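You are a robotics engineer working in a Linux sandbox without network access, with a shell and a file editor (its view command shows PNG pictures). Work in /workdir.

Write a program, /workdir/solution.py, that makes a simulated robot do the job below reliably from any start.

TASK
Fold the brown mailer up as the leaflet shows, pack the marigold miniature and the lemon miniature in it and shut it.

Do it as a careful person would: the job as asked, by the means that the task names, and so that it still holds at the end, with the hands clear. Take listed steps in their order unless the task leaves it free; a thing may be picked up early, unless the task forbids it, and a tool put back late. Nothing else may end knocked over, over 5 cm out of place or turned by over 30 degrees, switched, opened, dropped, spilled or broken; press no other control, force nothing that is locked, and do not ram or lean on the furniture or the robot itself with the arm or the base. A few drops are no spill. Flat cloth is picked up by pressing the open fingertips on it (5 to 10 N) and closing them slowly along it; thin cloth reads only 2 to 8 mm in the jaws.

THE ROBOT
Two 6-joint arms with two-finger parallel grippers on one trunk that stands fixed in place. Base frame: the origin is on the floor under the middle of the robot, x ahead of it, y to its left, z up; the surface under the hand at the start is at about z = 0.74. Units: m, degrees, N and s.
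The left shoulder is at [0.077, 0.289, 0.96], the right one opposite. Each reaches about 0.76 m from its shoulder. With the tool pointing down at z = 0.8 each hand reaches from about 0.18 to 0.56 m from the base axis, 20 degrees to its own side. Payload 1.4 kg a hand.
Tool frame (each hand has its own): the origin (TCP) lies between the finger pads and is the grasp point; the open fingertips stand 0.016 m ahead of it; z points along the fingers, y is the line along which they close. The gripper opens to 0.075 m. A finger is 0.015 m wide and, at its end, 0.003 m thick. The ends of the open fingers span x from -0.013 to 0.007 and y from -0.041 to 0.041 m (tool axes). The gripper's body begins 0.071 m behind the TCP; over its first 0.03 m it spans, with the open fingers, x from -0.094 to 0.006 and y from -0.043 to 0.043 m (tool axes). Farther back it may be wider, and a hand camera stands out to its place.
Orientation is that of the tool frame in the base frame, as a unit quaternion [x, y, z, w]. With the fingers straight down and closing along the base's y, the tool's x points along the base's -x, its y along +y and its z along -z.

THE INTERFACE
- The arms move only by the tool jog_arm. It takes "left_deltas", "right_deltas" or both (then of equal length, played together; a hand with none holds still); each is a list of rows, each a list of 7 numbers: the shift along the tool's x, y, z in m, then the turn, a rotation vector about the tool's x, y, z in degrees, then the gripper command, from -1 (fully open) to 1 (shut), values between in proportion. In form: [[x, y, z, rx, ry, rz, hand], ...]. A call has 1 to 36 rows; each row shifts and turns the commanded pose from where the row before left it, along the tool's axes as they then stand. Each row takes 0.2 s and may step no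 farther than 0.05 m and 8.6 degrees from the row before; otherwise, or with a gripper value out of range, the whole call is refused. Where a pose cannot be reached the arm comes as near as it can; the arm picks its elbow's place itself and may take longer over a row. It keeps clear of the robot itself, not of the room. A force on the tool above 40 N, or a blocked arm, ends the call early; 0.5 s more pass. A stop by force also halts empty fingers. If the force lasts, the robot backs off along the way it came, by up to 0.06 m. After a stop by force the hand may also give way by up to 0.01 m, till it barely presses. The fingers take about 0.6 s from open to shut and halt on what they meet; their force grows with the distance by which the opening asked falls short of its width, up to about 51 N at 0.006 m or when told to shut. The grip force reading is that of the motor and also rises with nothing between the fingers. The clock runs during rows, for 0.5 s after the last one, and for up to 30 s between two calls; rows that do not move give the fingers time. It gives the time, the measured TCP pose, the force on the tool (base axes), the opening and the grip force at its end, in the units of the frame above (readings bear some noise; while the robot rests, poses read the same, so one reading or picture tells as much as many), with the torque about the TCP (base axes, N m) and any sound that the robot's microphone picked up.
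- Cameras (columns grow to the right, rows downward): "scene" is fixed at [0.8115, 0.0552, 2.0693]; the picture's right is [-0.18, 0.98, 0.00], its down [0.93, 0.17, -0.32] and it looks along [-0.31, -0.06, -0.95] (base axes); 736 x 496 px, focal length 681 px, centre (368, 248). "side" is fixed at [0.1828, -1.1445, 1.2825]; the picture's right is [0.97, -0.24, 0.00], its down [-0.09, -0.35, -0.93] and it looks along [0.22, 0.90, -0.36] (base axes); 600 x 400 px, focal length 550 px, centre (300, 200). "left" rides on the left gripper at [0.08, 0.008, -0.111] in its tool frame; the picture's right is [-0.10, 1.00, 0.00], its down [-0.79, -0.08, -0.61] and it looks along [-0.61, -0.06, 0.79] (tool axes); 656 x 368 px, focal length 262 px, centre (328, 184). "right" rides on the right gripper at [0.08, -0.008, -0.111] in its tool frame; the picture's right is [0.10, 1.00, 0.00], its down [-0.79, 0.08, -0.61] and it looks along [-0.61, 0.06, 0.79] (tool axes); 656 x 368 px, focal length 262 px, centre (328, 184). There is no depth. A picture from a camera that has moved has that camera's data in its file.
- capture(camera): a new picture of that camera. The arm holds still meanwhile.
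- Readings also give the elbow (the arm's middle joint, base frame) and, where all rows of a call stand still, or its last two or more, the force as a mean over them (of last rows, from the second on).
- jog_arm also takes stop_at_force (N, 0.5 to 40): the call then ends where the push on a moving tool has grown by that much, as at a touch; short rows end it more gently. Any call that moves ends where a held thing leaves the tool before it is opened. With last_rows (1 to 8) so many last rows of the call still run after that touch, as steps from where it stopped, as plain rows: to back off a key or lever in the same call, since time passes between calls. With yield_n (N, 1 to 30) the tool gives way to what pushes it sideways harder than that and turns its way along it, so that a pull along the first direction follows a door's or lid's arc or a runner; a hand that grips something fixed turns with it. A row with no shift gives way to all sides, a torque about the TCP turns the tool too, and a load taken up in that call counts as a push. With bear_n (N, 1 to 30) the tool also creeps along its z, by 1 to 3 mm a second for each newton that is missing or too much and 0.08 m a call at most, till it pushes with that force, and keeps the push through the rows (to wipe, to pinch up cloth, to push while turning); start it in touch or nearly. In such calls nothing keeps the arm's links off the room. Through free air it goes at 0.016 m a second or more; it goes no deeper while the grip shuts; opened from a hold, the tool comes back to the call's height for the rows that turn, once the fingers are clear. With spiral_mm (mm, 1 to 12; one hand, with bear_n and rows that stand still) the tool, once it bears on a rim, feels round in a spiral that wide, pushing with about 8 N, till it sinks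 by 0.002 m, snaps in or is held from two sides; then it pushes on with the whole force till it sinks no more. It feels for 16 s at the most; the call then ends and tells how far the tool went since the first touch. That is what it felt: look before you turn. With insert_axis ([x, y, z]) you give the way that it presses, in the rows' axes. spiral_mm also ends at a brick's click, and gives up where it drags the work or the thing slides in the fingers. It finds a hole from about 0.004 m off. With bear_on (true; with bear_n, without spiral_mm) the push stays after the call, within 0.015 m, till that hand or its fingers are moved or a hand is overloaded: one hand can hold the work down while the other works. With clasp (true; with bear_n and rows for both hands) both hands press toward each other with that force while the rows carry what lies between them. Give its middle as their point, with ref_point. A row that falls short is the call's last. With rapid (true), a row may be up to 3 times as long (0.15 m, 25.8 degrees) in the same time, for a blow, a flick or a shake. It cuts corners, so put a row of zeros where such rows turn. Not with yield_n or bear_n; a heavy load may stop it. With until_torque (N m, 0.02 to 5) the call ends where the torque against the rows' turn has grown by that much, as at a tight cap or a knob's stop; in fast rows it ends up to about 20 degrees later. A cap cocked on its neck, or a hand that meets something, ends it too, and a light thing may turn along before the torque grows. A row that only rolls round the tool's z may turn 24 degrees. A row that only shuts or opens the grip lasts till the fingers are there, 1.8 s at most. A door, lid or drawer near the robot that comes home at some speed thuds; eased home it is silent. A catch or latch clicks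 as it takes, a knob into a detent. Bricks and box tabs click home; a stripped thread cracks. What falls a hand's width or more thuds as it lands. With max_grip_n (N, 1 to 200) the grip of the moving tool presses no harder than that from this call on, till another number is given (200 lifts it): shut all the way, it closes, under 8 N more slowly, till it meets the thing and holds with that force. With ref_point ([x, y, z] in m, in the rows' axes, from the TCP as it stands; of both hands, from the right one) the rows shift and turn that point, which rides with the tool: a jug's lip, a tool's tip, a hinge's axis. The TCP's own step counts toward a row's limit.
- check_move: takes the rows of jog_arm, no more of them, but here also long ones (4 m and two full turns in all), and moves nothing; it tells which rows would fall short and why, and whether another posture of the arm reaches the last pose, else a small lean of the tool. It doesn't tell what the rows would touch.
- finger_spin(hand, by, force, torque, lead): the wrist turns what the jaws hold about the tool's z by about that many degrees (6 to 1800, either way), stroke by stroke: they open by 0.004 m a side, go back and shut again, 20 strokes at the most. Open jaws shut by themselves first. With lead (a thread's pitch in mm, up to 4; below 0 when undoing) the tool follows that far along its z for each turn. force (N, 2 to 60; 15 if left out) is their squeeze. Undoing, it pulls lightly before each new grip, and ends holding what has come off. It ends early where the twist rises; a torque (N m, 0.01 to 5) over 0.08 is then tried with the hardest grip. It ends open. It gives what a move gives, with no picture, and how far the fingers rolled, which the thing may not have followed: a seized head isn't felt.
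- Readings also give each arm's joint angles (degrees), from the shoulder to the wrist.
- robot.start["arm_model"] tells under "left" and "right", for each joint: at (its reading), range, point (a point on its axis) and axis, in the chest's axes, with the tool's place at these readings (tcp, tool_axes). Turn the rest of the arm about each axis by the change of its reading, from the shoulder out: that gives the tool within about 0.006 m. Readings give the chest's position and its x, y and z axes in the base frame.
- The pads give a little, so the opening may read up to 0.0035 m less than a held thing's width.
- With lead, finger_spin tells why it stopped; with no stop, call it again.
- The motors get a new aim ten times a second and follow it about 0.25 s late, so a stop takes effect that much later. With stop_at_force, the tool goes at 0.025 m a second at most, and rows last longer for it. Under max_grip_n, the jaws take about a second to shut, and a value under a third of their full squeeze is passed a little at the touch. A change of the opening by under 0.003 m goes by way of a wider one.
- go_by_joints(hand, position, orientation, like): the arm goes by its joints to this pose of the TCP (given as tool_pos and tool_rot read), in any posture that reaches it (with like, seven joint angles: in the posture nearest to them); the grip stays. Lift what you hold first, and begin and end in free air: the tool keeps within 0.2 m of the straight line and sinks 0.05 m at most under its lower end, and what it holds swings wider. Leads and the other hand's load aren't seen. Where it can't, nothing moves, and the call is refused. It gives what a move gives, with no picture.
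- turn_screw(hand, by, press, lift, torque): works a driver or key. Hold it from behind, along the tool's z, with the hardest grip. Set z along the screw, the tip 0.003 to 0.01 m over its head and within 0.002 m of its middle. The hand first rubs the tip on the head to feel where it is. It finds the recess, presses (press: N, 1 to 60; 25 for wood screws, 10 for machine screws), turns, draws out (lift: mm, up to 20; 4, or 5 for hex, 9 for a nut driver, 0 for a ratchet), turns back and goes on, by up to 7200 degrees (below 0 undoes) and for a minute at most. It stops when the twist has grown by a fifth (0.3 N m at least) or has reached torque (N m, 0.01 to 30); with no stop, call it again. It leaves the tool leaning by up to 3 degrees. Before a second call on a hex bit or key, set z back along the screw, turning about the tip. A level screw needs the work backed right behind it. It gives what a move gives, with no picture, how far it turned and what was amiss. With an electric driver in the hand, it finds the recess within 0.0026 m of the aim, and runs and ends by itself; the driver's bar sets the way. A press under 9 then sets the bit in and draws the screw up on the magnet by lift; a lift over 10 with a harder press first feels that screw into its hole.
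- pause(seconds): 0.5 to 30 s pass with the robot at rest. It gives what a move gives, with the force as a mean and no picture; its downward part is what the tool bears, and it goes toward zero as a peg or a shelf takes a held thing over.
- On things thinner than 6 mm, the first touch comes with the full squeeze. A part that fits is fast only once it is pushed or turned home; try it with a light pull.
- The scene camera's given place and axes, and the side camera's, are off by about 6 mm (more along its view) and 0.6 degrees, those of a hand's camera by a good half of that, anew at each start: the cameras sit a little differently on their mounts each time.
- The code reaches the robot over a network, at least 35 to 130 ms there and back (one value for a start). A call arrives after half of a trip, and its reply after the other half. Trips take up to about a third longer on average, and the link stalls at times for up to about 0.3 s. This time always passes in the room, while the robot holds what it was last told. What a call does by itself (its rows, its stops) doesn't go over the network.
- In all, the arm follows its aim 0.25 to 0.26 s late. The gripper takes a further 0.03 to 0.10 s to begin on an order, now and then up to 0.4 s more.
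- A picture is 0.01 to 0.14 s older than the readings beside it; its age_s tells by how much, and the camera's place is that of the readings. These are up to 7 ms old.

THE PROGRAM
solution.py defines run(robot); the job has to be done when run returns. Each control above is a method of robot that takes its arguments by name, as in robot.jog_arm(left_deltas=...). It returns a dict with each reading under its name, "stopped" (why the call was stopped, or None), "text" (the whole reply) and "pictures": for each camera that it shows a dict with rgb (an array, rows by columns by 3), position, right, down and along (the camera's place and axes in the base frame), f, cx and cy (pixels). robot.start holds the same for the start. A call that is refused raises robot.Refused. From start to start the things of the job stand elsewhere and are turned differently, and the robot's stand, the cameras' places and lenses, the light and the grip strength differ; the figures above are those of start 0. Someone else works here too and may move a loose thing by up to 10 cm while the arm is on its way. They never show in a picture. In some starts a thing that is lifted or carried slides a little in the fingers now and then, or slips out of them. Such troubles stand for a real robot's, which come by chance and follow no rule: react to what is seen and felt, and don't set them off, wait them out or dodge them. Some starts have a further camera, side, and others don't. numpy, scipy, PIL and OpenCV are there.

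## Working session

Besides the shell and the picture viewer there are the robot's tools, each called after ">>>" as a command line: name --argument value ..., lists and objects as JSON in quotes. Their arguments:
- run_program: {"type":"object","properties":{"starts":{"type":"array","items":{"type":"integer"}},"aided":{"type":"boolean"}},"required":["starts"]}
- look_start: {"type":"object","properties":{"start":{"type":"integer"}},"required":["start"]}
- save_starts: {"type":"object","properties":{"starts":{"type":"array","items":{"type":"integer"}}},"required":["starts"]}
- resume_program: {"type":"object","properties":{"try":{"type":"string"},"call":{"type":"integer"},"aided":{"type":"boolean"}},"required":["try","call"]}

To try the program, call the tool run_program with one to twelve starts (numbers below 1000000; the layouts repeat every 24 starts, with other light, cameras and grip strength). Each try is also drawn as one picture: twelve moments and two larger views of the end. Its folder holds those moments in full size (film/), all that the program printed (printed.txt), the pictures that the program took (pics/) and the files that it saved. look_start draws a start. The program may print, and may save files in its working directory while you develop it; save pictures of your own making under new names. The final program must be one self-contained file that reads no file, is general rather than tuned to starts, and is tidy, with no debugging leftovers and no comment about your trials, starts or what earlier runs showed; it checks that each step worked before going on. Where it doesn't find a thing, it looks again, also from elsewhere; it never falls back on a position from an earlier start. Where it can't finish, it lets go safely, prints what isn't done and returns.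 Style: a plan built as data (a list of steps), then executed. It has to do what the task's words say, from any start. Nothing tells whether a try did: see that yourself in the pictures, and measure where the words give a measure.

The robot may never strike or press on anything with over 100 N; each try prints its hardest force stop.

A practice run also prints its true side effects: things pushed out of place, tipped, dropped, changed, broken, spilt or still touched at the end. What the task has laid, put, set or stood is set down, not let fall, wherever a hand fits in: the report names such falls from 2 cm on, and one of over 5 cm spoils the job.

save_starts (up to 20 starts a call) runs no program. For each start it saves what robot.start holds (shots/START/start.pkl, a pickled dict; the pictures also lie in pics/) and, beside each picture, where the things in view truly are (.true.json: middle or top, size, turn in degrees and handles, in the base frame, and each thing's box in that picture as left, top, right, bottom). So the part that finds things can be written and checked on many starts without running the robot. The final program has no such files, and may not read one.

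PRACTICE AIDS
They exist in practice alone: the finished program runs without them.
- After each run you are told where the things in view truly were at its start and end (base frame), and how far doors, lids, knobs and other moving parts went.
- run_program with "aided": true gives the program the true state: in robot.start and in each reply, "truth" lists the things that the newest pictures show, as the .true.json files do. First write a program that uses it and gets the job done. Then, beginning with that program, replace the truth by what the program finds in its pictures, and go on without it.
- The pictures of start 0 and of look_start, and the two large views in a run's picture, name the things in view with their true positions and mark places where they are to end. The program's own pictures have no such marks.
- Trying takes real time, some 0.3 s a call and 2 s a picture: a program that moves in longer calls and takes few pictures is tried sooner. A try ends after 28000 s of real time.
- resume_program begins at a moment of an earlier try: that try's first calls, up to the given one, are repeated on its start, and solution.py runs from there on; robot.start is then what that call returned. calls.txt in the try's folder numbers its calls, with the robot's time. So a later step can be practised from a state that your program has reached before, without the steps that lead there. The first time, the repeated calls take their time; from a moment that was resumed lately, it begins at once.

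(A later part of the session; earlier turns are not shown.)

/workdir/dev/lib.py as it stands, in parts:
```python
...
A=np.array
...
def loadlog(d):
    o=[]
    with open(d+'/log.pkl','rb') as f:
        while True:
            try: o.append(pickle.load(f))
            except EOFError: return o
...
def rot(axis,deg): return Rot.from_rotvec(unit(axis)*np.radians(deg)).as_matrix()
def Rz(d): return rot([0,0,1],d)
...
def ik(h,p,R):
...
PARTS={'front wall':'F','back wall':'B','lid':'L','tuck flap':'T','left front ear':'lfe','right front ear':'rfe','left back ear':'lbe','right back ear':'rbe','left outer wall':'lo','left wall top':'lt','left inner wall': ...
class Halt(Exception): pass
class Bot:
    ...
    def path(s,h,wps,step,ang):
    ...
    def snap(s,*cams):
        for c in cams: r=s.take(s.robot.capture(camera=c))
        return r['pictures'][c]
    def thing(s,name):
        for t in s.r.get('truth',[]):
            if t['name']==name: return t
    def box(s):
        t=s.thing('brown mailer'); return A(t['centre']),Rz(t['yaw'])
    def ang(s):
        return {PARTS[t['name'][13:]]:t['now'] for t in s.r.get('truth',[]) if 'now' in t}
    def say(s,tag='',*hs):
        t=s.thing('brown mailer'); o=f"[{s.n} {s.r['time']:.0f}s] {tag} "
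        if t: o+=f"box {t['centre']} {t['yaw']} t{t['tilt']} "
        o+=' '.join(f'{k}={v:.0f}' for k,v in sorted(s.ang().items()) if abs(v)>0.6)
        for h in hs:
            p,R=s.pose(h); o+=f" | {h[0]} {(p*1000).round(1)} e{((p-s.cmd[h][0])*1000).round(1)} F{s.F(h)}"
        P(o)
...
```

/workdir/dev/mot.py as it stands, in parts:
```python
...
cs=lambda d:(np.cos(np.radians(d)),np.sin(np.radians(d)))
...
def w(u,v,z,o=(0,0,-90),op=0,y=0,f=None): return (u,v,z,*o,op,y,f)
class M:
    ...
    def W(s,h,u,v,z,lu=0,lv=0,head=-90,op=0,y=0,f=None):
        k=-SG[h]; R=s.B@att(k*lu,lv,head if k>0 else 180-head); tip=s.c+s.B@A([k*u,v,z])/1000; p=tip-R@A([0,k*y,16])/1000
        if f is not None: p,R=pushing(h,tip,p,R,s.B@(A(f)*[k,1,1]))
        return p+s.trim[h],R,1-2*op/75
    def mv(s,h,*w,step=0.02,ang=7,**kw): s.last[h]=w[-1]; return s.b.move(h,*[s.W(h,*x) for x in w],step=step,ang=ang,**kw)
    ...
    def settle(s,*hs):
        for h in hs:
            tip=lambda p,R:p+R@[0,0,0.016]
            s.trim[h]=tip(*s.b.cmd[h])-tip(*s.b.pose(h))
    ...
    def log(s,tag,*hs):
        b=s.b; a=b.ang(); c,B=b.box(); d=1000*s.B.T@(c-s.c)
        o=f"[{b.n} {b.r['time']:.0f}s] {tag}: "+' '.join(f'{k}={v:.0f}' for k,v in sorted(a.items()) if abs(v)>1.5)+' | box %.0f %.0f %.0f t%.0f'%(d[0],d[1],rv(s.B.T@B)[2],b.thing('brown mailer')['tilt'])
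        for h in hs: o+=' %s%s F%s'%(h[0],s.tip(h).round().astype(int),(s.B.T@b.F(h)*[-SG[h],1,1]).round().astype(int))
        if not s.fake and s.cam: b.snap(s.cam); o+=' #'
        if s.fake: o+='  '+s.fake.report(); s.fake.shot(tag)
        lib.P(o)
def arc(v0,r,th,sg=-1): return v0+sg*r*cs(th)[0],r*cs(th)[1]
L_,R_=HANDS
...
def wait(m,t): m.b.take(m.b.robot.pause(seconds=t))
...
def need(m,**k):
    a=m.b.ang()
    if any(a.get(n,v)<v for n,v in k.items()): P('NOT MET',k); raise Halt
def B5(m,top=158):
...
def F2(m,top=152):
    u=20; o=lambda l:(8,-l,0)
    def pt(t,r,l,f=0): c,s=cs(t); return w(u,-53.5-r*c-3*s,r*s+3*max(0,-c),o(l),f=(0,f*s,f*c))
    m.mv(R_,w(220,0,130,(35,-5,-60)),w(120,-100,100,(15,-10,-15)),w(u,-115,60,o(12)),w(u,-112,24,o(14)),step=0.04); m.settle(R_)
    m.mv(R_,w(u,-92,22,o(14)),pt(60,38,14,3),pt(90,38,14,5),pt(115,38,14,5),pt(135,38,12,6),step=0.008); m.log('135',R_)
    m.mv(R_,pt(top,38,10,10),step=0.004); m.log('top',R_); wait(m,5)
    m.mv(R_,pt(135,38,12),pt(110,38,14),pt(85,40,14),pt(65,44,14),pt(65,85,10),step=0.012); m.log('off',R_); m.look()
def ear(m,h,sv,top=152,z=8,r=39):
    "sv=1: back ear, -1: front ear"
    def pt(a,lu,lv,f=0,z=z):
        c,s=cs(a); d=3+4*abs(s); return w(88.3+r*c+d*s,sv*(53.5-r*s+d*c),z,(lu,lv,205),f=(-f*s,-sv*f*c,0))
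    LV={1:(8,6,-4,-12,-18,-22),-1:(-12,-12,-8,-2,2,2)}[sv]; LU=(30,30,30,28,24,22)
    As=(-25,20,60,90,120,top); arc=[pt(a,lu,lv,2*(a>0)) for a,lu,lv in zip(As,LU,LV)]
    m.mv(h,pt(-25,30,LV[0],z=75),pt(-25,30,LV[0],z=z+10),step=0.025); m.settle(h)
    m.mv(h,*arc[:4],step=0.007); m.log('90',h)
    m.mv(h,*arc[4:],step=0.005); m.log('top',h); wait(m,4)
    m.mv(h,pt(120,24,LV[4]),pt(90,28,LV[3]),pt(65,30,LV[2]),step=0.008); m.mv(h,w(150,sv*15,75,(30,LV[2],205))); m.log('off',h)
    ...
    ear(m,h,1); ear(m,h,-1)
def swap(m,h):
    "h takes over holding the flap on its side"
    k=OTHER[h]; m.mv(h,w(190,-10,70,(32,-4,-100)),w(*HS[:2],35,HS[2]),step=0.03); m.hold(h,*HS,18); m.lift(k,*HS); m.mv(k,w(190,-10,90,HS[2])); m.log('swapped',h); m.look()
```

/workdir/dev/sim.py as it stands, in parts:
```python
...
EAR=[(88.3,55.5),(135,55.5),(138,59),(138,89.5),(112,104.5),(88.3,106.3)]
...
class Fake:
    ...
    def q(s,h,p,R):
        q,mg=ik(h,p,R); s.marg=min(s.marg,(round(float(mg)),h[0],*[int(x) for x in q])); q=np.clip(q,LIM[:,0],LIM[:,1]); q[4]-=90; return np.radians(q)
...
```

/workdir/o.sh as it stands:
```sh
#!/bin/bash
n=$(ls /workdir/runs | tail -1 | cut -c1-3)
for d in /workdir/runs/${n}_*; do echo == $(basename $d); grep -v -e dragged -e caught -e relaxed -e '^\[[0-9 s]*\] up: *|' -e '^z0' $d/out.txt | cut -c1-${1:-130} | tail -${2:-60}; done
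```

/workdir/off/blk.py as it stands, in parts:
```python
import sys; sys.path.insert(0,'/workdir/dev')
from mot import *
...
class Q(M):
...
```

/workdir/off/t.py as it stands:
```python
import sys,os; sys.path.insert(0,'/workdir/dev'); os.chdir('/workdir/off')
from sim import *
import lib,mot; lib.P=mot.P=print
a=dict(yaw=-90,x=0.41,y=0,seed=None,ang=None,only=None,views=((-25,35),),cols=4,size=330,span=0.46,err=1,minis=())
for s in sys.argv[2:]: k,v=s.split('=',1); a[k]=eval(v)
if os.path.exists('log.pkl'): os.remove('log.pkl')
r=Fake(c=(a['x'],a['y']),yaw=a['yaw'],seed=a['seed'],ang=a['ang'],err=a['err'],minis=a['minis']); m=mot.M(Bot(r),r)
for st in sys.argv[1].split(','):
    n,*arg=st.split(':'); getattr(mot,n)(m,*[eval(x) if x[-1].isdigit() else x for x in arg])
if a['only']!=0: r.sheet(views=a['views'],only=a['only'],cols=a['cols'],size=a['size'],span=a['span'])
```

```bash
cd /workdir; cat > off/clr.py <<'E'
import sys; sys.path.insert(0,'/workdir/dev'); sys.path.insert(0,'/workdir/off')
from sim import *
from mot import *
import itertools
from blk import Q
class C:
    def __init__(s,x=0.41,y=0,yaw=-90,**ang):
        s.K=K=Fake(c=(x,y),yaw=yaw); s.m=Q(x); s.m.c[1]=y; s.m.B=Rz(yaw); s.set(**ang); K.d.qpos[:3]=[x,y,0.74075]
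    def set(s,**ang):
        for k,a in ang.items(): s.K.d.joint(k).qpos[0]=np.radians(a)
    def put(s,h,wp):
        p,R,g=s.m.W(h,*wp); K=s.K; q,mg=ik(h,p,R); s.q=q.copy(); q[4]-=90; K.d.qpos[K.aq[h]]=np.radians(q)
        for k in(1,-1): K.d.joint(f'{h}f{k}').qpos[0]=0.0375*(1-g)/2
        mujoco.mj_kinematics(K.m,K.d); return mg
    def dist(s,h,panels,parts=('slab','motor','cam','stalk','j4','j5','fore','fing1','fing-1')):
        K=s.K; return min((round(1000*(mujoco.mj_geomDistance(K.m,K.d,K.m.geom(h[0]+'.'+a).id,K.m.geom(b).id,0.06,None) or 0.06)),a,b) for a in parts for b in panels)
E
cat > off/k3.py <<'E'
from clr import *
c=C(B=88,L=8,F=87); r=39
for a in(-25,20,60,90,120,152):
    co,s=cs(a); d=3+4*abs(s); out=[]
    for lu,lv,hd in itertools.product((20,30,38),(12,4,-4,-12,-20,-28,-36),(170,180,190,200)):
        if -(lu*-s+lv*-co)<8: continue
        mg=c.put(R_,w(88.3+r*co+d*s,53.5-r*s+d*co,8,(lu,lv,hd))); dd=c.dist(R_,('L','rw','T','F')); lo=c.dist(R_,('ro','ri','rfe'),('slab',))
        out.append((min(dd[0],mg*1.5,lo[0]).__round__(),(lu,lv,hd),round(mg),dd))
    print(a); [print('  ',o) for o in sorted(out)[::-1][:5]]
E
cd off; python k3.py
```

```text
-25
20
   (38, (38, -4, 200), 41, (38, 'cam', 'rw'))
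   (27, (38, -4, 190), 31, (27, 'cam', 'rw'))
   (26, (38, 12, 170), 18, (26, 'cam', 'rw'))
   (25, (38, 4, 200), 45, (25, 'cam', 'rw'))
   (21, (38, 12, 180), 28, (21, 'cam', 'rw'))
60
   (33, (38, -4, 190), 29, (33, 'slab', 'rw'))
   (32, (38, -12, 190), 25, (32, 'slab', 'rw'))
   (30, (38, 4, 200), 42, (30, 'slab', 'rw'))
   (28, (38, -4, 180), 19, (31, 'cam', 'rw'))
   (27, (38, -20, 200), 32, (33, 'slab', 'rw'))
90
   (22, (38, -4, 180), 15, (23, 'slab', 'rw'))
   (22, (30, -20, 200), 28, (25, 'slab', 'rw'))
   (22, (30, -20, 190), 18, (26, 'slab', 'rw'))
   (21, (20, -20, 190), 17, (23, 'slab', 'rw'))
   (19, (38, -12, 190), 22, (20, 'slab', 'rw'))
120
   (15, (20, -20, 190), 14, (17, 'slab', 'rw'))
   (12, (30, -20, 200), 25, (17, 'slab', 'rw'))
   (12, (30, -20, 190), 15, (28, 'slab', 'F'))
   (11, (20, -20, 200), 24, (11, 'slab', 'rw'))
   (10, (38, -12, 200), 28, (10, 'slab', 'rw'))
152
   (10, (20, -28, 190), 11, (10, 'slab', 'F'))
   (8, (30, -28, 200), 22, (9, 'slab', 'rw'))
   (8, (30, -28, 190), 11, (11, 'slab', 'F'))
   (4, (30, -20, 180), 3, (7, 'slab', 'rw'))
   (4, (20, -28, 200), 22, (4, 'slab', 'rw'))
```

```bash
cd /workdir; cat > off/k3.py <<'E'
from clr import *
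c=C(B=88,L=8,F=87); r=42
for a in(-25,20,60,90,120,146):
    co,s=cs(a); d=3+3*abs(s); out=[]
    for lu,lv,hd in itertools.product((0,8,16,24,32,40),(12,4,-4,-12,-18,-24,-30,-36),(170,176,182,188,194,200)):
        if a>0 and -(lu*-s+lv*-co)<(8 if a>50 else 0): continue
        mg=c.put(R_,w(88.3+r*co+d*s,53.5-r*s+d*co,8,(lu,lv,hd)))
        if mg<8: continue
        dd=c.dist(R_,('L','rw','T','F')); lo=c.dist(R_,('ro','ri','rfe'),('slab',))
        out.append((min(dd[0],lo[0]),(lu,lv,hd),round(mg),dd))
    print(a); [print('  ',o) for o in sorted(out)[::-1][:4]]
E
cd off; python k3.py
```

```text
-25
   (47, (40, 12, 176), 25, (47, 'cam', 'rw'))
   (46, (40, 12, 170), 19, (46, 'slab', 'rw'))
   (43, (40, -30, 200), 31, (43, 'slab', 'rw'))
   (41, (40, 12, 182), 31, (41, 'cam', 'rw'))
20
   (42, (40, -4, 200), 42, (42, 'cam', 'rw'))
   (39, (40, -12, 200), 39, (45, 'slab', 'rw'))
   (38, (40, -12, 194), 33, (48, 'fing1', 'rw'))
   (37, (40, -12, 188), 27, (44, 'cam', 'rw'))
60
   (35, (40, -18, 176), 9, (48, 'slab', 'rw'))
   (34, (32, -12, 176), 10, (34, 'slab', 'rw'))
   (33, (40, 4, 194), 37, (33, 'cam', 'rw'))
   (33, (40, -4, 194), 33, (34, 'slab', 'rw'))
90
   (30, (24, -30, 194), 20, (34, 'fing-1', 'F'))
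   (24, (32, -18, 200), 29, (26, 'slab', 'rw'))
   (23, (32, -18, 194), 23, (26, 'slab', 'rw'))
   (23, (32, -18, 188), 17, (26, 'slab', 'rw'))
120
   (16, (16, -18, 188), 11, (16, 'slab', 'rw'))
   (16, (0, -24, 194), 13, (16, 'slab', 'F'))
   (15, (24, -18, 194), 19, (15, 'slab', 'rw'))
   (15, (24, -18, 188), 13, (18, 'slab', 'rw'))
146
   (12, (24, -24, 188), 10, (12, 'slab', 'F'))
   (11, (24, -24, 194), 16, (11, 'slab', 'F'))
   (11, (16, -24, 188), 9, (11, 'slab', 'rw'))
   (10, (32, -24, 188), 10, (12, 'slab', 'F'))
```

```bash
cd /workdir; python - <<'E'
s=open('dev/mot.py').read()
a=s.index("def ear(m"); b=s.index("def swap(")
s=s[:a]+'''EAR={1:((-25,40,8,190),(20,40,0,195),(60,38,-10,192),(90,30,-18,190),(120,20,-20,190),(148,16,-23,189)),
    -1:((-25,30,-12,195),(20,30,-12,195),(60,30,-10,195),(90,28,-8,192),(120,28,-5,192),(146,28,-4,192))}
def ear(m,h,sv,z=8,r=41):
    "sv=1: back ear, -1: front ear"
    def pt(a,lu,lv,hd,f=0,dz=0):
        c,s=cs(a); d=3+3*abs(s); return w(88.3+r*c+d*s,sv*(53.5-r*s+d*c),z+lu/8+dz,(lu,lv,hd),f=(-f*s,-sv*f*c,0))
    E=EAR[sv]; arc=[pt(*e,2*(e[0]>0)) for e in E]
    m.mv(h,pt(*E[0],dz=60),pt(*E[0],dz=10),step=0.025); m.settle(h)
    m.mv(h,*arc[:4],step=0.007); m.log('90',h)
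    m.mv(h,*arc[4:],step=0.005); m.log('top',h); wait(m,4)
    m.mv(h,pt(*E[4]),pt(*E[3]),pt(*E[2]),step=0.008); m.mv(h,w(165,sv*15,70,E[2][1:])); m.log('off',h)
def E1(m,h=R_):
    m.mv(h,w(130,-60,110,(20,-8,-60)),w(185,-10,100,(30,0,-120)),w(190,50,85,(40,6,190)),step=0.04)
    ear(m,h,1); ear(m,h,-1)
'''+s[b:]
open('dev/mot.py','w').write(s)
E
python off/t.py B5,F2,E1 yaw=-90 x=0.41 y=0 "ang={'F':49,'B':58}" only=0 2>&1 | cut -c1-250 | tail -6
cat > solution.py <<'E'
import sys; sys.path.insert(0,'/workdir/dev')
from mot import *
@guard
def run(robot):
    b=Bot(robot,('037_start4',48)); b.snap('scene'); m=M(b); b.say('start')
    B5(m); need(m,B=78)
    F2(m); need(m,F=78)
    E1(m); swap(m,R_); E1(m,L_); b.snap('scene','side'); b.say('end')
E
```

```text
[17 53s] 90: B=92 F=87 L=8 rbe=93 | box -0 -1 -0 t0 r[93 16 13] F[3 4 0]  l.f:li=25 r.f:rbe=3 | gap120 lim(20, 'r')
[18 55s] top: B=83 F=87 L=8 rbe=162 | box -0 -1 -0 t0 r[53 38 14] F[ 3 -3  1]  r.f:rbe=2 l.f:li=25 | gap120 lim(11, 'r', 24, 36, 121, -7, 84, 106)
[21 63s] off: B=88 F=87 L=8 rbe=94 | box -0 -0 -0 t0 r[164  22  68] F[-2  0 -2]  r.f:rbe=1 l.f:li=25 | gap120 lim(12, 'r', 23, 36, 122, -7, 82, 105)
[23 69s] 90: B=88 F=92 L=8 rbe=94 rfe=94 | box -0 1 0 t0 r[92 -9 14] F[ 2 -4  0]  l.f:li=24 r.f:rfe=3 | gap120 lim(24, 'r')
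[24 72s] top: B=88 F=89 L=8 rbe=94 rfe=150 | box -0 1 0 t0 r[ 56 -26  12] F[2 2 0]  r.f:rfe=2 l.f:li=24 | gap120 lim(18, 'r')
[27 79s] off: B=88 F=87 L=8 rbe=94 rfe=87 | box -0 1 0 t0 r[165  -8  69] F[-2 -1 -3]  r.f:rfe=1 l.f:li=24 | gap120 lim(19, 'r')
```

>>> resume_program --try "037_start4" --call 48 --aided true

```text
start 4: the program ran to its end; ended at 222 s after 37 calls; force stops 1, the hardest at 41 N; side effects: mailer is still touched; mailer right inner is still touched; picture: runs/038_start4/film.png
truly, at the start (base frame, m): brown mailer middle [0.454, 0.009, 0.741], turned -48.0 degrees; marigold miniature middle [0.494, 0.405, 0.748], turned 73.0 degrees; brown mailer inside top [0.457, 0.012, 0.742], turned -48.0 degrees; lemon miniature middle [0.462, -0.319, 0.748], turned -31.0 degrees; brown mailer front wall middle [0.394, -0.045, 0.741], turned to 0.0 degrees (shut 90.0, open 0.0); brown mailer left front ear middle [0.32, 0.038, 0.741], turned to -0.0 degrees (shut 90.0, open 0.0); brown mailer right front ear middle [0.47, -0.127, 0.741], turned to -0.0 degrees (shut 90.0, open 0.0); brown mailer left inner wall middle [0.335, 0.139, 0.741], turned to 0.0 degrees (shut 90.0, open 0.0); brown mailer left wall top middle [0.354, 0.118, 0.741], turned to 0.0 degrees (shut 90.0, open 0.0); brown mailer left outer wall middle [0.374, 0.096, 0.741], turned to -0.0 degrees (shut 90.0, open 0.0); brown mailer left back ear middle [0.437, 0.145, 0.741], turned to 0.0 degrees (shut 90.0, open 0.0); brown mailer right outer wall middle [0.533, -0.078, 0.741], turned to -0.0 degrees (shut 90.0, open 0.0); brown mailer right wall top middle [0.553, -0.1, 0.741], turned to 0.0 degrees (shut 90.0, open 0.0); brown mailer right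 inner wall middle [0.572, -0.121, 0.741], turned to 0.0 degrees (shut 90.0, open 0.0); brown mailer back wall middle [0.513, 0.063, 0.741], turned to -0.0 degrees (shut 90.0, open 0.0); brown mailer left lid wing middle [0.504, 0.193, 0.741], turned to 0.0 degrees (shut 90.0, open 0.0)
truly, at the end (base frame, m): brown mailer middle [0.439, 0.017, 0.741], turned -90.0 degrees; marigold miniature middle [0.494, 0.405, 0.748], turned 73.0 degrees; brown mailer inside top [0.443, 0.017, 0.742], turned -90.0 degrees; lemon miniature middle [0.462, -0.319, 0.748], turned -31.0 degrees; brown mailer right inner wall middle [0.438, -0.159, 0.741], turned to 0.2 degrees (shut 90.0, open 0.0); brown mailer right wall top middle [0.438, -0.13, 0.741], turned to -0.2 degrees (shut 90.0, open 0.0); brown mailer left outer wall middle [0.44, 0.135, 0.741], turned to 0.5 degrees (shut 90.0, open 0.0); brown mailer left back ear middle [0.512, 0.129, 0.759], turned to -4.1 degrees (shut 90.0, open 0.0); brown mailer left wall top middle [0.44, 0.165, 0.741], turned to 0.4 degrees (shut 90.0, open 0.0); brown mailer right outer wall middle [0.439, -0.101, 0.741], turned to -0.0 degrees (shut 90.0, open 0.0); brown mailer left front ear middle [0.38, 0.129, 0.766], turned to -9.1 degrees (shut 90.0, open 0.0); brown mailer back wall middle [0.511, 0.017, 0.761], turned to 47.5 degrees (shut 90.0, open 0.0); brown mailer left inner wall middle [0.441, 0.194, 0.742], turned to 0.6 degrees (shut 90.0, open 0.0); brown mailer right front ear middle [0.406, -0.072, 0.769], turned to 85.8 degrees (shut 90.0, open 0.0); brown mailer right back ear middle [0.492, -0.073, 0.775], turned to 86.6 degrees (shut 90.0, open 0.0); brown mailer left lid wing middle [0.559, 0.119, 0.827], turned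 to 0.4 degrees (shut 90.0, open 0.0)
truly, parts that move: brown mailer front wall turns from 90 (shut) to 0 (open) degrees: 0 at the start, 0 to 151.2 on the way, 83.8 at the end; brown mailer left front ear turns from 90 (shut) to 0 (open) degrees: -0 at the start, -24.1 to -0 on the way, -9.1 at the end; brown mailer right front ear turns from 90 (shut) to 0 (open) degrees: -0 at the start, -24.1 to 148.4 on the way, 85.8 at the end; brown mailer left inner wall turns from 90 (shut) to 0 (open) degrees: 0 at the start, 0 to 0.7 on the way, 0.6 at the end; brown mailer left wall top turns from 90 (shut) to 0 (open) degrees: 0 at the start, -0.6 to 0.4 on the way, 0.4 at the end; brown mailer left outer wall turns from 90 (shut) to 0 (open) degrees: -0 at the start, -0.1 to 0.7 on the way, 0.5 at the end; brown mailer left back ear turns from 90 (shut) to 0 (open) degrees: 0 at the start, -19.3 to 0.4 on the way, -4.1 at the end; brown mailer right outer wall turns from 90 (shut) to 0 (open) degrees: -0 at the start, -0.8 to 1.9 on the way, -0 at the end
```

```bash
cd /workdir; ./o.sh 200
```

```text
== 038_start4
[49 113s] start box [0.432, 0.018, 0.741] -92.0 t0 rt=1
[52 119s] hold flap: B=71 | box 0 0 0 t0 l[177  -4   3] F[ 4  0 29]
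[53 122s] behind: B=71 L=4 | box 0 0 0 t0 r[ 60 127  65] F[  2 -11   2]
[54 125s] 105: B=110 L=5 | box 0 0 0 t0 r[31 31 86] F[-3 12 -2]
[55 126s] 140: B=141 F=49 L=12 lbe=-2 rbe=-2 | box 0 0 0 t0 r[ 29 -12  54] F[-4  8  0]
[56 128s] top: B=147 F=37 L=30 lbe=-10 rbe=-10 | box 0 0 0 t0 r[ 29 -20  34] F[-3  7  4]
[58 139s] off: B=90 lbe=-7 rbe=-7 | box 0 0 0 t0
[60 148s] 135: B=90 F=139 L=13 lbe=-7 | box -0 5 2 t0 r[ 11 -15  30] F[ 5 -8  3]
[61 149s] top: B=90 F=147 L=13 lbe=-7 lfe=-8 rbe=-7 rfe=-8 | box -0 5 2 t0 r[ 11 -11  23] F[  4 -10  11]
[63 158s] off: B=90 F=88 L=13 lbe=-7 lfe=-9 rfe=-9 | box -0 5 2 t0 r[ 14 -83  73] F[ 0  0 -3]
[66 169s] 90: F=88 lbe=-7 lfe=-9 rbe=85 rfe=-9 | box 0 0 0 t0 r[88  3 10] F[ 0  3 -3]
[67 172s] top: B=65 F=88 lbe=-7 lfe=-9 rbe=150 rfe=-9 | box 0 1 0 t0 r[48 35 17] F[ 4 -5  3]
[70 181s] off: lbe=-7 lfe=-9 rbe=87 rfe=-9 | box 0 1 0 t0 r[164  19  66] F[-1  0 -3]
[72 187s] 90: F=87 lbe=-7 lfe=-9 rbe=87 rfe=94 | box 0 1 0 t0 r[90 -5 18] F[ 2 -3  3]
[73 190s] top: B=69 F=84 lbe=-7 lfe=-9 rbe=87 rfe=148 | box 0 1 0 t0 r[ 55 -28  14] F[2 1 0]
[76 198s] off: lbe=-7 lfe=-9 rbe=87 rfe=86 | box 0 1 0 t0 r[166  -6  68] F[ 0  0 -4]
[81 209s] swapped: lbe=-7 lfe=-9 rbe=87 rfe=86 | box 0 1 0 t0 r[179  -1   0] F[ 4 -1 26]
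[84 220s] 90: B=46 lbe=-4 lfe=-9 rbe=87 rfe=86 | box 0 0 0 t0 l[91 23 19] F[13  1 15]
   STOP: stopped in row 9 (left hand): the force on the tool passed its limit at 41 N (the readings are from after the stop); the commanded pose is now the measured one
HALT
```

```bash
cd /workdir
python - <<'E'
import sys; sys.path.insert(0,'dev')
from lib import *
L=loadlog('runs/038_start4')
for e in L:
    if e['n'] in(58,63,66,67,68,70,83,84): print(e['n'],len(e['truth']),[(PARTS.get(t['name'][13:],t['name'][:9]),t.get('now'),t.get('centre')) for t in e['truth'] if PARTS.get(t['name'][13:]) in('B','L','T','rw','lw','lbe','rbe')])
print(L[5]['truth'][3])
E
```

```text
58 16 [('lbe', -6.8, [0.492, 0.128, 0.767]), ('rw', 0.3, [0.47, -0.086, 0.848]), ('rbe', -6.8, [0.485, -0.095, 0.766]), ('lw', 0.4, [0.476, 0.119, 0.848]), ('B', 90.5, [0.486, 0.016, 0.768])]
63 16 [('lbe', -6.8, [0.494, 0.129, 0.766]), ('lw', 0.4, [0.479, 0.12, 0.848]), ('L', 12.9, [0.479, 0.017, 0.846]), ('T', 0.2, [0.462, 0.018, 0.92]), ('B', 90.0, [0.49, 0.017, 0.768]), ('rw', 0.3, [0.477, -0.085, 0.848])]
66 16 [('rbe', 85.1, [0.469, -0.073, 0.769]), ('lbe', -6.8, [0.497, 0.129, 0.766]), ('rw', 0.3, [0.489, -0.085, 0.848])]
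67 16 [('rbe', 149.6, [0.492, -0.051, 0.769]), ('B', 64.9, [0.503, 0.018, 0.766]), ('lbe', -6.8, [0.505, 0.129, 0.763]), ('rw', 0.3, [0.527, -0.085, 0.843])]
68 16 [('rbe', 149.9, [0.492, -0.051, 0.769]), ('B', 64.9, [0.503, 0.018, 0.766]), ('lbe', -6.8, [0.505, 0.129, 0.763]), ('rw', 0.3, [0.527, -0.085, 0.843])]
70 16 [('rbe', 86.7, [0.479, -0.072, 0.773]), ('lbe', -6.8, [0.503, 0.129, 0.764]), ('rw', 0.3, [0.519, -0.085, 0.845]), ('lw', 0.4, [0.519, 0.12, 0.845])]
83 16 [('lbe', -3.5, [0.511, 0.129, 0.757]), ('lw', 0.4, [0.564, 0.12, 0.82]), ('rbe', 86.6, [0.495, -0.072, 0.775]), ('B', 41.6, [0.512, 0.018, 0.759]), ('L', 11.2, [0.564, 0.018, 0.819])]
84 16 [('lbe', -3.9, [0.51, 0.129, 0.758]), ('rbe', 86.6, [0.492, -0.072, 0.775]), ('B', 46.4, [0.51, 0.018, 0.761]), ('lw', 0.4, [0.558, 0.12, 0.826])]
{'name': 'lemon miniature', 'centre': [0.462, -0.319, 0.748], 'size': [0.052, 0.074, 0.016], 'yaw': -31.0, 'tilt': 0, 'foot_top_z': [0.74, 0.756]}
```

```bash
cd /workdir; python - <<'E'
s=open('dev/lib.py').read()
s=s.replace("""        return {PARTS[t['name'][13:]]:t['now'] for t in s.r.get('truth',[]) if 'now' in t}
""","""        T={PARTS[t['name'][13:]]:t for t in s.r.get('truth',[]) if 'now' in t}; a={k:t['now'] for k,t in T.items()}; bx=s.thing('brown mailer')
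        if not hasattr(s,'known'): s.known={}
        s.known.update(a)
        if bx and bx['tilt']<3 and 'R' not in bx:
            miss=sorted({p for k in T for p in chain(k) if p not in a}); c,B=s.box()
            if miss:
                from scipy.optimize import least_squares
                x0=A([s.known.get(k,0) for k in miss],float)
                def res(x): g={**a,**dict(zip(miss,x))}; return np.r_[np.concatenate([place(k,g,MID[k])-1000*B.T@(A(t['centre'])-c) for k,t in T.items()]),0.01*(x-x0)]
                s.known.update(zip(miss,least_squares(res,x0).x))
        return dict(s.known)
""")
s=s.replace("class Halt(Exception): pass","""HINGE={'F':(None,(0,-53.5),(-1,0)),'B':(None,(0,53.5),(1,0)),'L':('B',(0,107.6),(1,0)),'T':('L',(0,212.1),(1,0))}; MID={'F':(0,-80),'B':(0,80.5),'L':(0,160),'T':(0,236)}
for s_,k_ in((1,'r'),(-1,'l')):
    for n_,p_,u_,m_ in(('fe','F',88.3,(111.5,-79)),('be','B',88.3,(111.5,79)),('w','L',82.4,(102.5,161)),('o',None,90.8,(118,0)),('t',k_+'o',144.9,(147,0)),('i',k_+'t',149.5,(176,0))):
        HINGE[k_+n_]=(p_,(s_*u_,0),(0,-s_)); MID[k_+n_]=(s_*m_[0],m_[1])
def chain(k): return [] if k is None else [k]+chain(HINGE[k][0])
def place(k,a,p):
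    p=A([*p,0.])
    for n in chain(k): _,o,ax=HINGE[n]; o=A([*o,0]); p=o+rot([*ax,0],a.get(n,0))@(p-o)
    return p
class Halt(Exception): pass""")
open('dev/lib.py','w').write(s)
E
cat >> dev/mot.py <<'E'
def refold(m):
    u=20; o=lambda l:(8,-l,0)
    def pt(t,r,l,sg=1): c,s=cs(t); return w(u,-53.5-r*c-3*s*sg,r*s+3*max(0,-c),o(l))
    m.mv(R_,w(u,-30,80,o(0)),w(u,-35,36,o(0))); m.settle(R_)
    for t in(78,66,50):
        m.mv(R_,pt(90,36,0,-1),pt(t,36,0,-1),step=0.005); m.log('out',R_); m.mv(R_,w(u,-38,36,o(0)),step=0.008); m.log('released',R_)
    m.mv(R_,w(u,-38,80,o(0)),w(u,-105,80,o(10)),w(u,-105,30,o(14)))
    for t in(80,98,112):
        m.mv(R_,pt(55,38,14),pt(t,38,14),step=0.006); m.log('in',R_); wait(m,4); m.mv(R_,pt(45,38,14),step=0.008); m.log('released',R_)
E
cat > solution.py <<'E'
import sys; sys.path.insert(0,'/workdir/dev')
from mot import *
@guard
def run(robot):
    b=Bot(robot,('038_start4',63)); b.snap('scene'); m=M(b); b.say('start')
    refold(m)
E
```

```text
(no output)
```

>>> resume_program --try "038_start4" --call 63 --aided true

```text
start 4: the program ran to its end; ended at 197 s after 18 calls; force stops 0; side effects: mailer left inner is still touched; picture: runs/039_start4/film.png
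truly, at the start (base frame, m): brown mailer middle [0.454, 0.009, 0.741], turned -48.0 degrees; marigold miniature middle [0.494, 0.405, 0.748], turned 73.0 degrees; brown mailer inside top [0.457, 0.012, 0.742], turned -48.0 degrees; lemon miniature middle [0.462, -0.319, 0.748], turned -31.0 degrees; brown mailer front wall middle [0.394, -0.045, 0.741], turned to 0.0 degrees (shut 90.0, open 0.0); brown mailer left front ear middle [0.32, 0.038, 0.741], turned to -0.0 degrees (shut 90.0, open 0.0); brown mailer right front ear middle [0.47, -0.127, 0.741], turned to -0.0 degrees (shut 90.0, open 0.0); brown mailer left inner wall middle [0.335, 0.139, 0.741], turned to 0.0 degrees (shut 90.0, open 0.0); brown mailer left wall top middle [0.354, 0.118, 0.741], turned to 0.0 degrees (shut 90.0, open 0.0); brown mailer left outer wall middle [0.374, 0.096, 0.741], turned to -0.0 degrees (shut 90.0, open 0.0); brown mailer left back ear middle [0.437, 0.145, 0.741], turned to 0.0 degrees (shut 90.0, open 0.0); brown mailer right outer wall middle [0.533, -0.078, 0.741], turned to -0.0 degrees (shut 90.0, open 0.0); brown mailer right wall top middle [0.553, -0.1, 0.741], turned to 0.0 degrees (shut 90.0, open 0.0); brown mailer right inner wall middle [0.572, -0.121, 0.741], turned to 0.0 degrees (shut 90.0, open 0.0); brown mailer back wall middle [0.513, 0.063, 0.741], turned to -0.0 degrees (shut 90.0, open 0.0); brown mailer left lid wing middle [0.504, 0.193, 0.741], turned to 0.0 degrees (shut 90.0, open 0.0)
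truly, at the end (base frame, m): brown mailer middle [0.437, 0.018, 0.741], turned -90.0 degrees; marigold miniature middle [0.494, 0.405, 0.748], turned 73.0 degrees; brown mailer inside top [0.441, 0.018, 0.742], turned -90.0 degrees; lemon miniature middle [0.462, -0.319, 0.748], turned -31.0 degrees; brown mailer left inner wall middle [0.438, 0.194, 0.741], turned to 0.7 degrees (shut 90.0, open 0.0); brown mailer front wall middle [0.383, 0.018, 0.768], turned to 88.3 degrees (shut 90.0, open 0.0); brown mailer left wall top middle [0.438, 0.165, 0.741], turned to -0.6 degrees (shut 90.0, open 0.0); brown mailer left outer wall middle [0.438, 0.136, 0.741], turned to -0.0 degrees (shut 90.0, open 0.0); brown mailer left front ear middle [0.381, 0.13, 0.766], turned to -6.2 degrees (shut 90.0, open 0.0); brown mailer left back ear middle [0.494, 0.129, 0.766], turned to -6.8 degrees (shut 90.0, open 0.0); brown mailer right front ear middle [0.379, -0.094, 0.766], turned to -6.2 degrees (shut 90.0, open 0.0); brown mailer left lid wing middle [0.478, 0.12, 0.848], turned to 0.4 degrees (shut 90.0, open 0.0); brown mailer right outer wall middle [0.436, -0.1, 0.741], turned to 0.0 degrees (shut 90.0, open 0.0); brown mailer back wall middle [0.49, 0.017, 0.768], turned to 90.4 degrees (shut 90.0, open 0.0); brown mailer lid middle [0.478, 0.017, 0.846], turned to 12.7 degrees (shut 90.0, open 0.0); brown mailer right wall top middle [0.436, -0.13, 0.741], turned to 0.5 degrees (shut 90.0, open 0.0)
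truly, parts that move: brown mailer front wall turns from 90 (shut) to 0 (open) degrees: 0 at the start, 0 to 151.2 on the way, 88.3 at the end; brown mailer left front ear turns from 90 (shut) to 0 (open) degrees: -0 at the start, -24.1 to -0 on the way, -6.2 at the end; brown mailer right front ear turns from 90 (shut) to 0 (open) degrees: -0 at the start, -24.1 to -0 on the way, -6.2 at the end; brown mailer left inner wall turns from 90 (shut) to 0 (open) degrees: 0 at the start, 0 to 0.7 on the way, 0.7 at the end; brown mailer left wall top turns from 90 (shut) to 0 (open) degrees: 0 at the start, -0.7 to 0 on the way, -0.6 at the end; brown mailer left outer wall turns from 90 (shut) to 0 (open) degrees: -0 at the start, -0.1 to 2.2 on the way, -0 at the end; brown mailer left back ear turns from 90 (shut) to 0 (open) degrees: 0 at the start, -19.3 to 0.4 on the way, -6.8 at the end; brown mailer right outer wall turns from 90 (shut) to 0 (open) degrees: -0 at the start, -0 to 0.4 on the way, 0 at the end
```

```bash
cd /workdir; ./o.sh 200
```

```text
== 039_start4
[64 158s] start box [0.437, 0.018, 0.741] -90.0 t0 B=90 F=88 L=13 lbe=-7 lfe=-9 li=1 rfe=-9
[66 161s] out: B=90 F=80 L=20 lbe=-7 lfe=-9 lo=2 rfe=-9 | box 0 0 0 t2 r[ 15 -53  33] F[-5  6  0]
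[67 162s] released: B=90 F=80 L=12 lbe=-7 lfe=-9 rfe=-9 | box 0 0 0 t0 r[ 15 -35  35] F[ 6 -8  0]
[68 164s] out: B=93 F=70 L=17 lbe=-7 lfe=-9 rfe=-9 | box 0 0 0 t0 r[ 15 -61  29] F[-5  7 -1]
[69 166s] released: B=90 F=70 L=13 lbe=-7 lfe=-9 rfe=-9 | box 0 0 0 t0 r[ 14 -33  35] F[ 6 -7  2]
[70 168s] out: B=97 F=52 L=18 lbe=-7 lfe=-5 rfe=-6 | box 0 0 0 t0 r[ 14 -68  25] F[-5  7 -1]
[71 170s] released: B=90 F=70 L=13 lbe=-7 lfe=-6 rfe=-6 | box 0 0 0 t0 r[ 14 -35  35] F[ 7 -7  1]
[73 175s] in: B=90 F=80 L=13 lbe=-7 lfe=-6 rfe=-6 | box 0 0 0 t0 r[ 14 -62  36] F[ 5 -6  1]
[75 180s] released: B=90 F=81 L=13 lbe=-7 lfe=-6 rfe=-6 | box 0 0 0 t0 r[ 19 -83  22] F[-4  6 -3]
[76 182s] in: B=90 F=95 L=13 lbe=-7 lfe=-6 rfe=-6 | box 0 0 0 t0 r[ 14 -51  36] F[ 6 -6  1]
[78 189s] released: B=90 F=88 L=13 lbe=-7 lfe=-6 rfe=-6 | box 0 0 0 t0 r[ 18 -83  22] F[-5  5 -3]
[79 191s] in: B=90 F=108 L=13 lbe=-7 lfe=-6 rfe=-6 | box 0 0 0 t0 r[ 15 -43  35] F[ 5 -6  2]
[81 197s] released: B=90 F=88 L=13 lbe=-7 lfe=-6 rfe=-6 | box 0 0 0 t0 r[ 18 -83  23] F[-4  5 -2]
```

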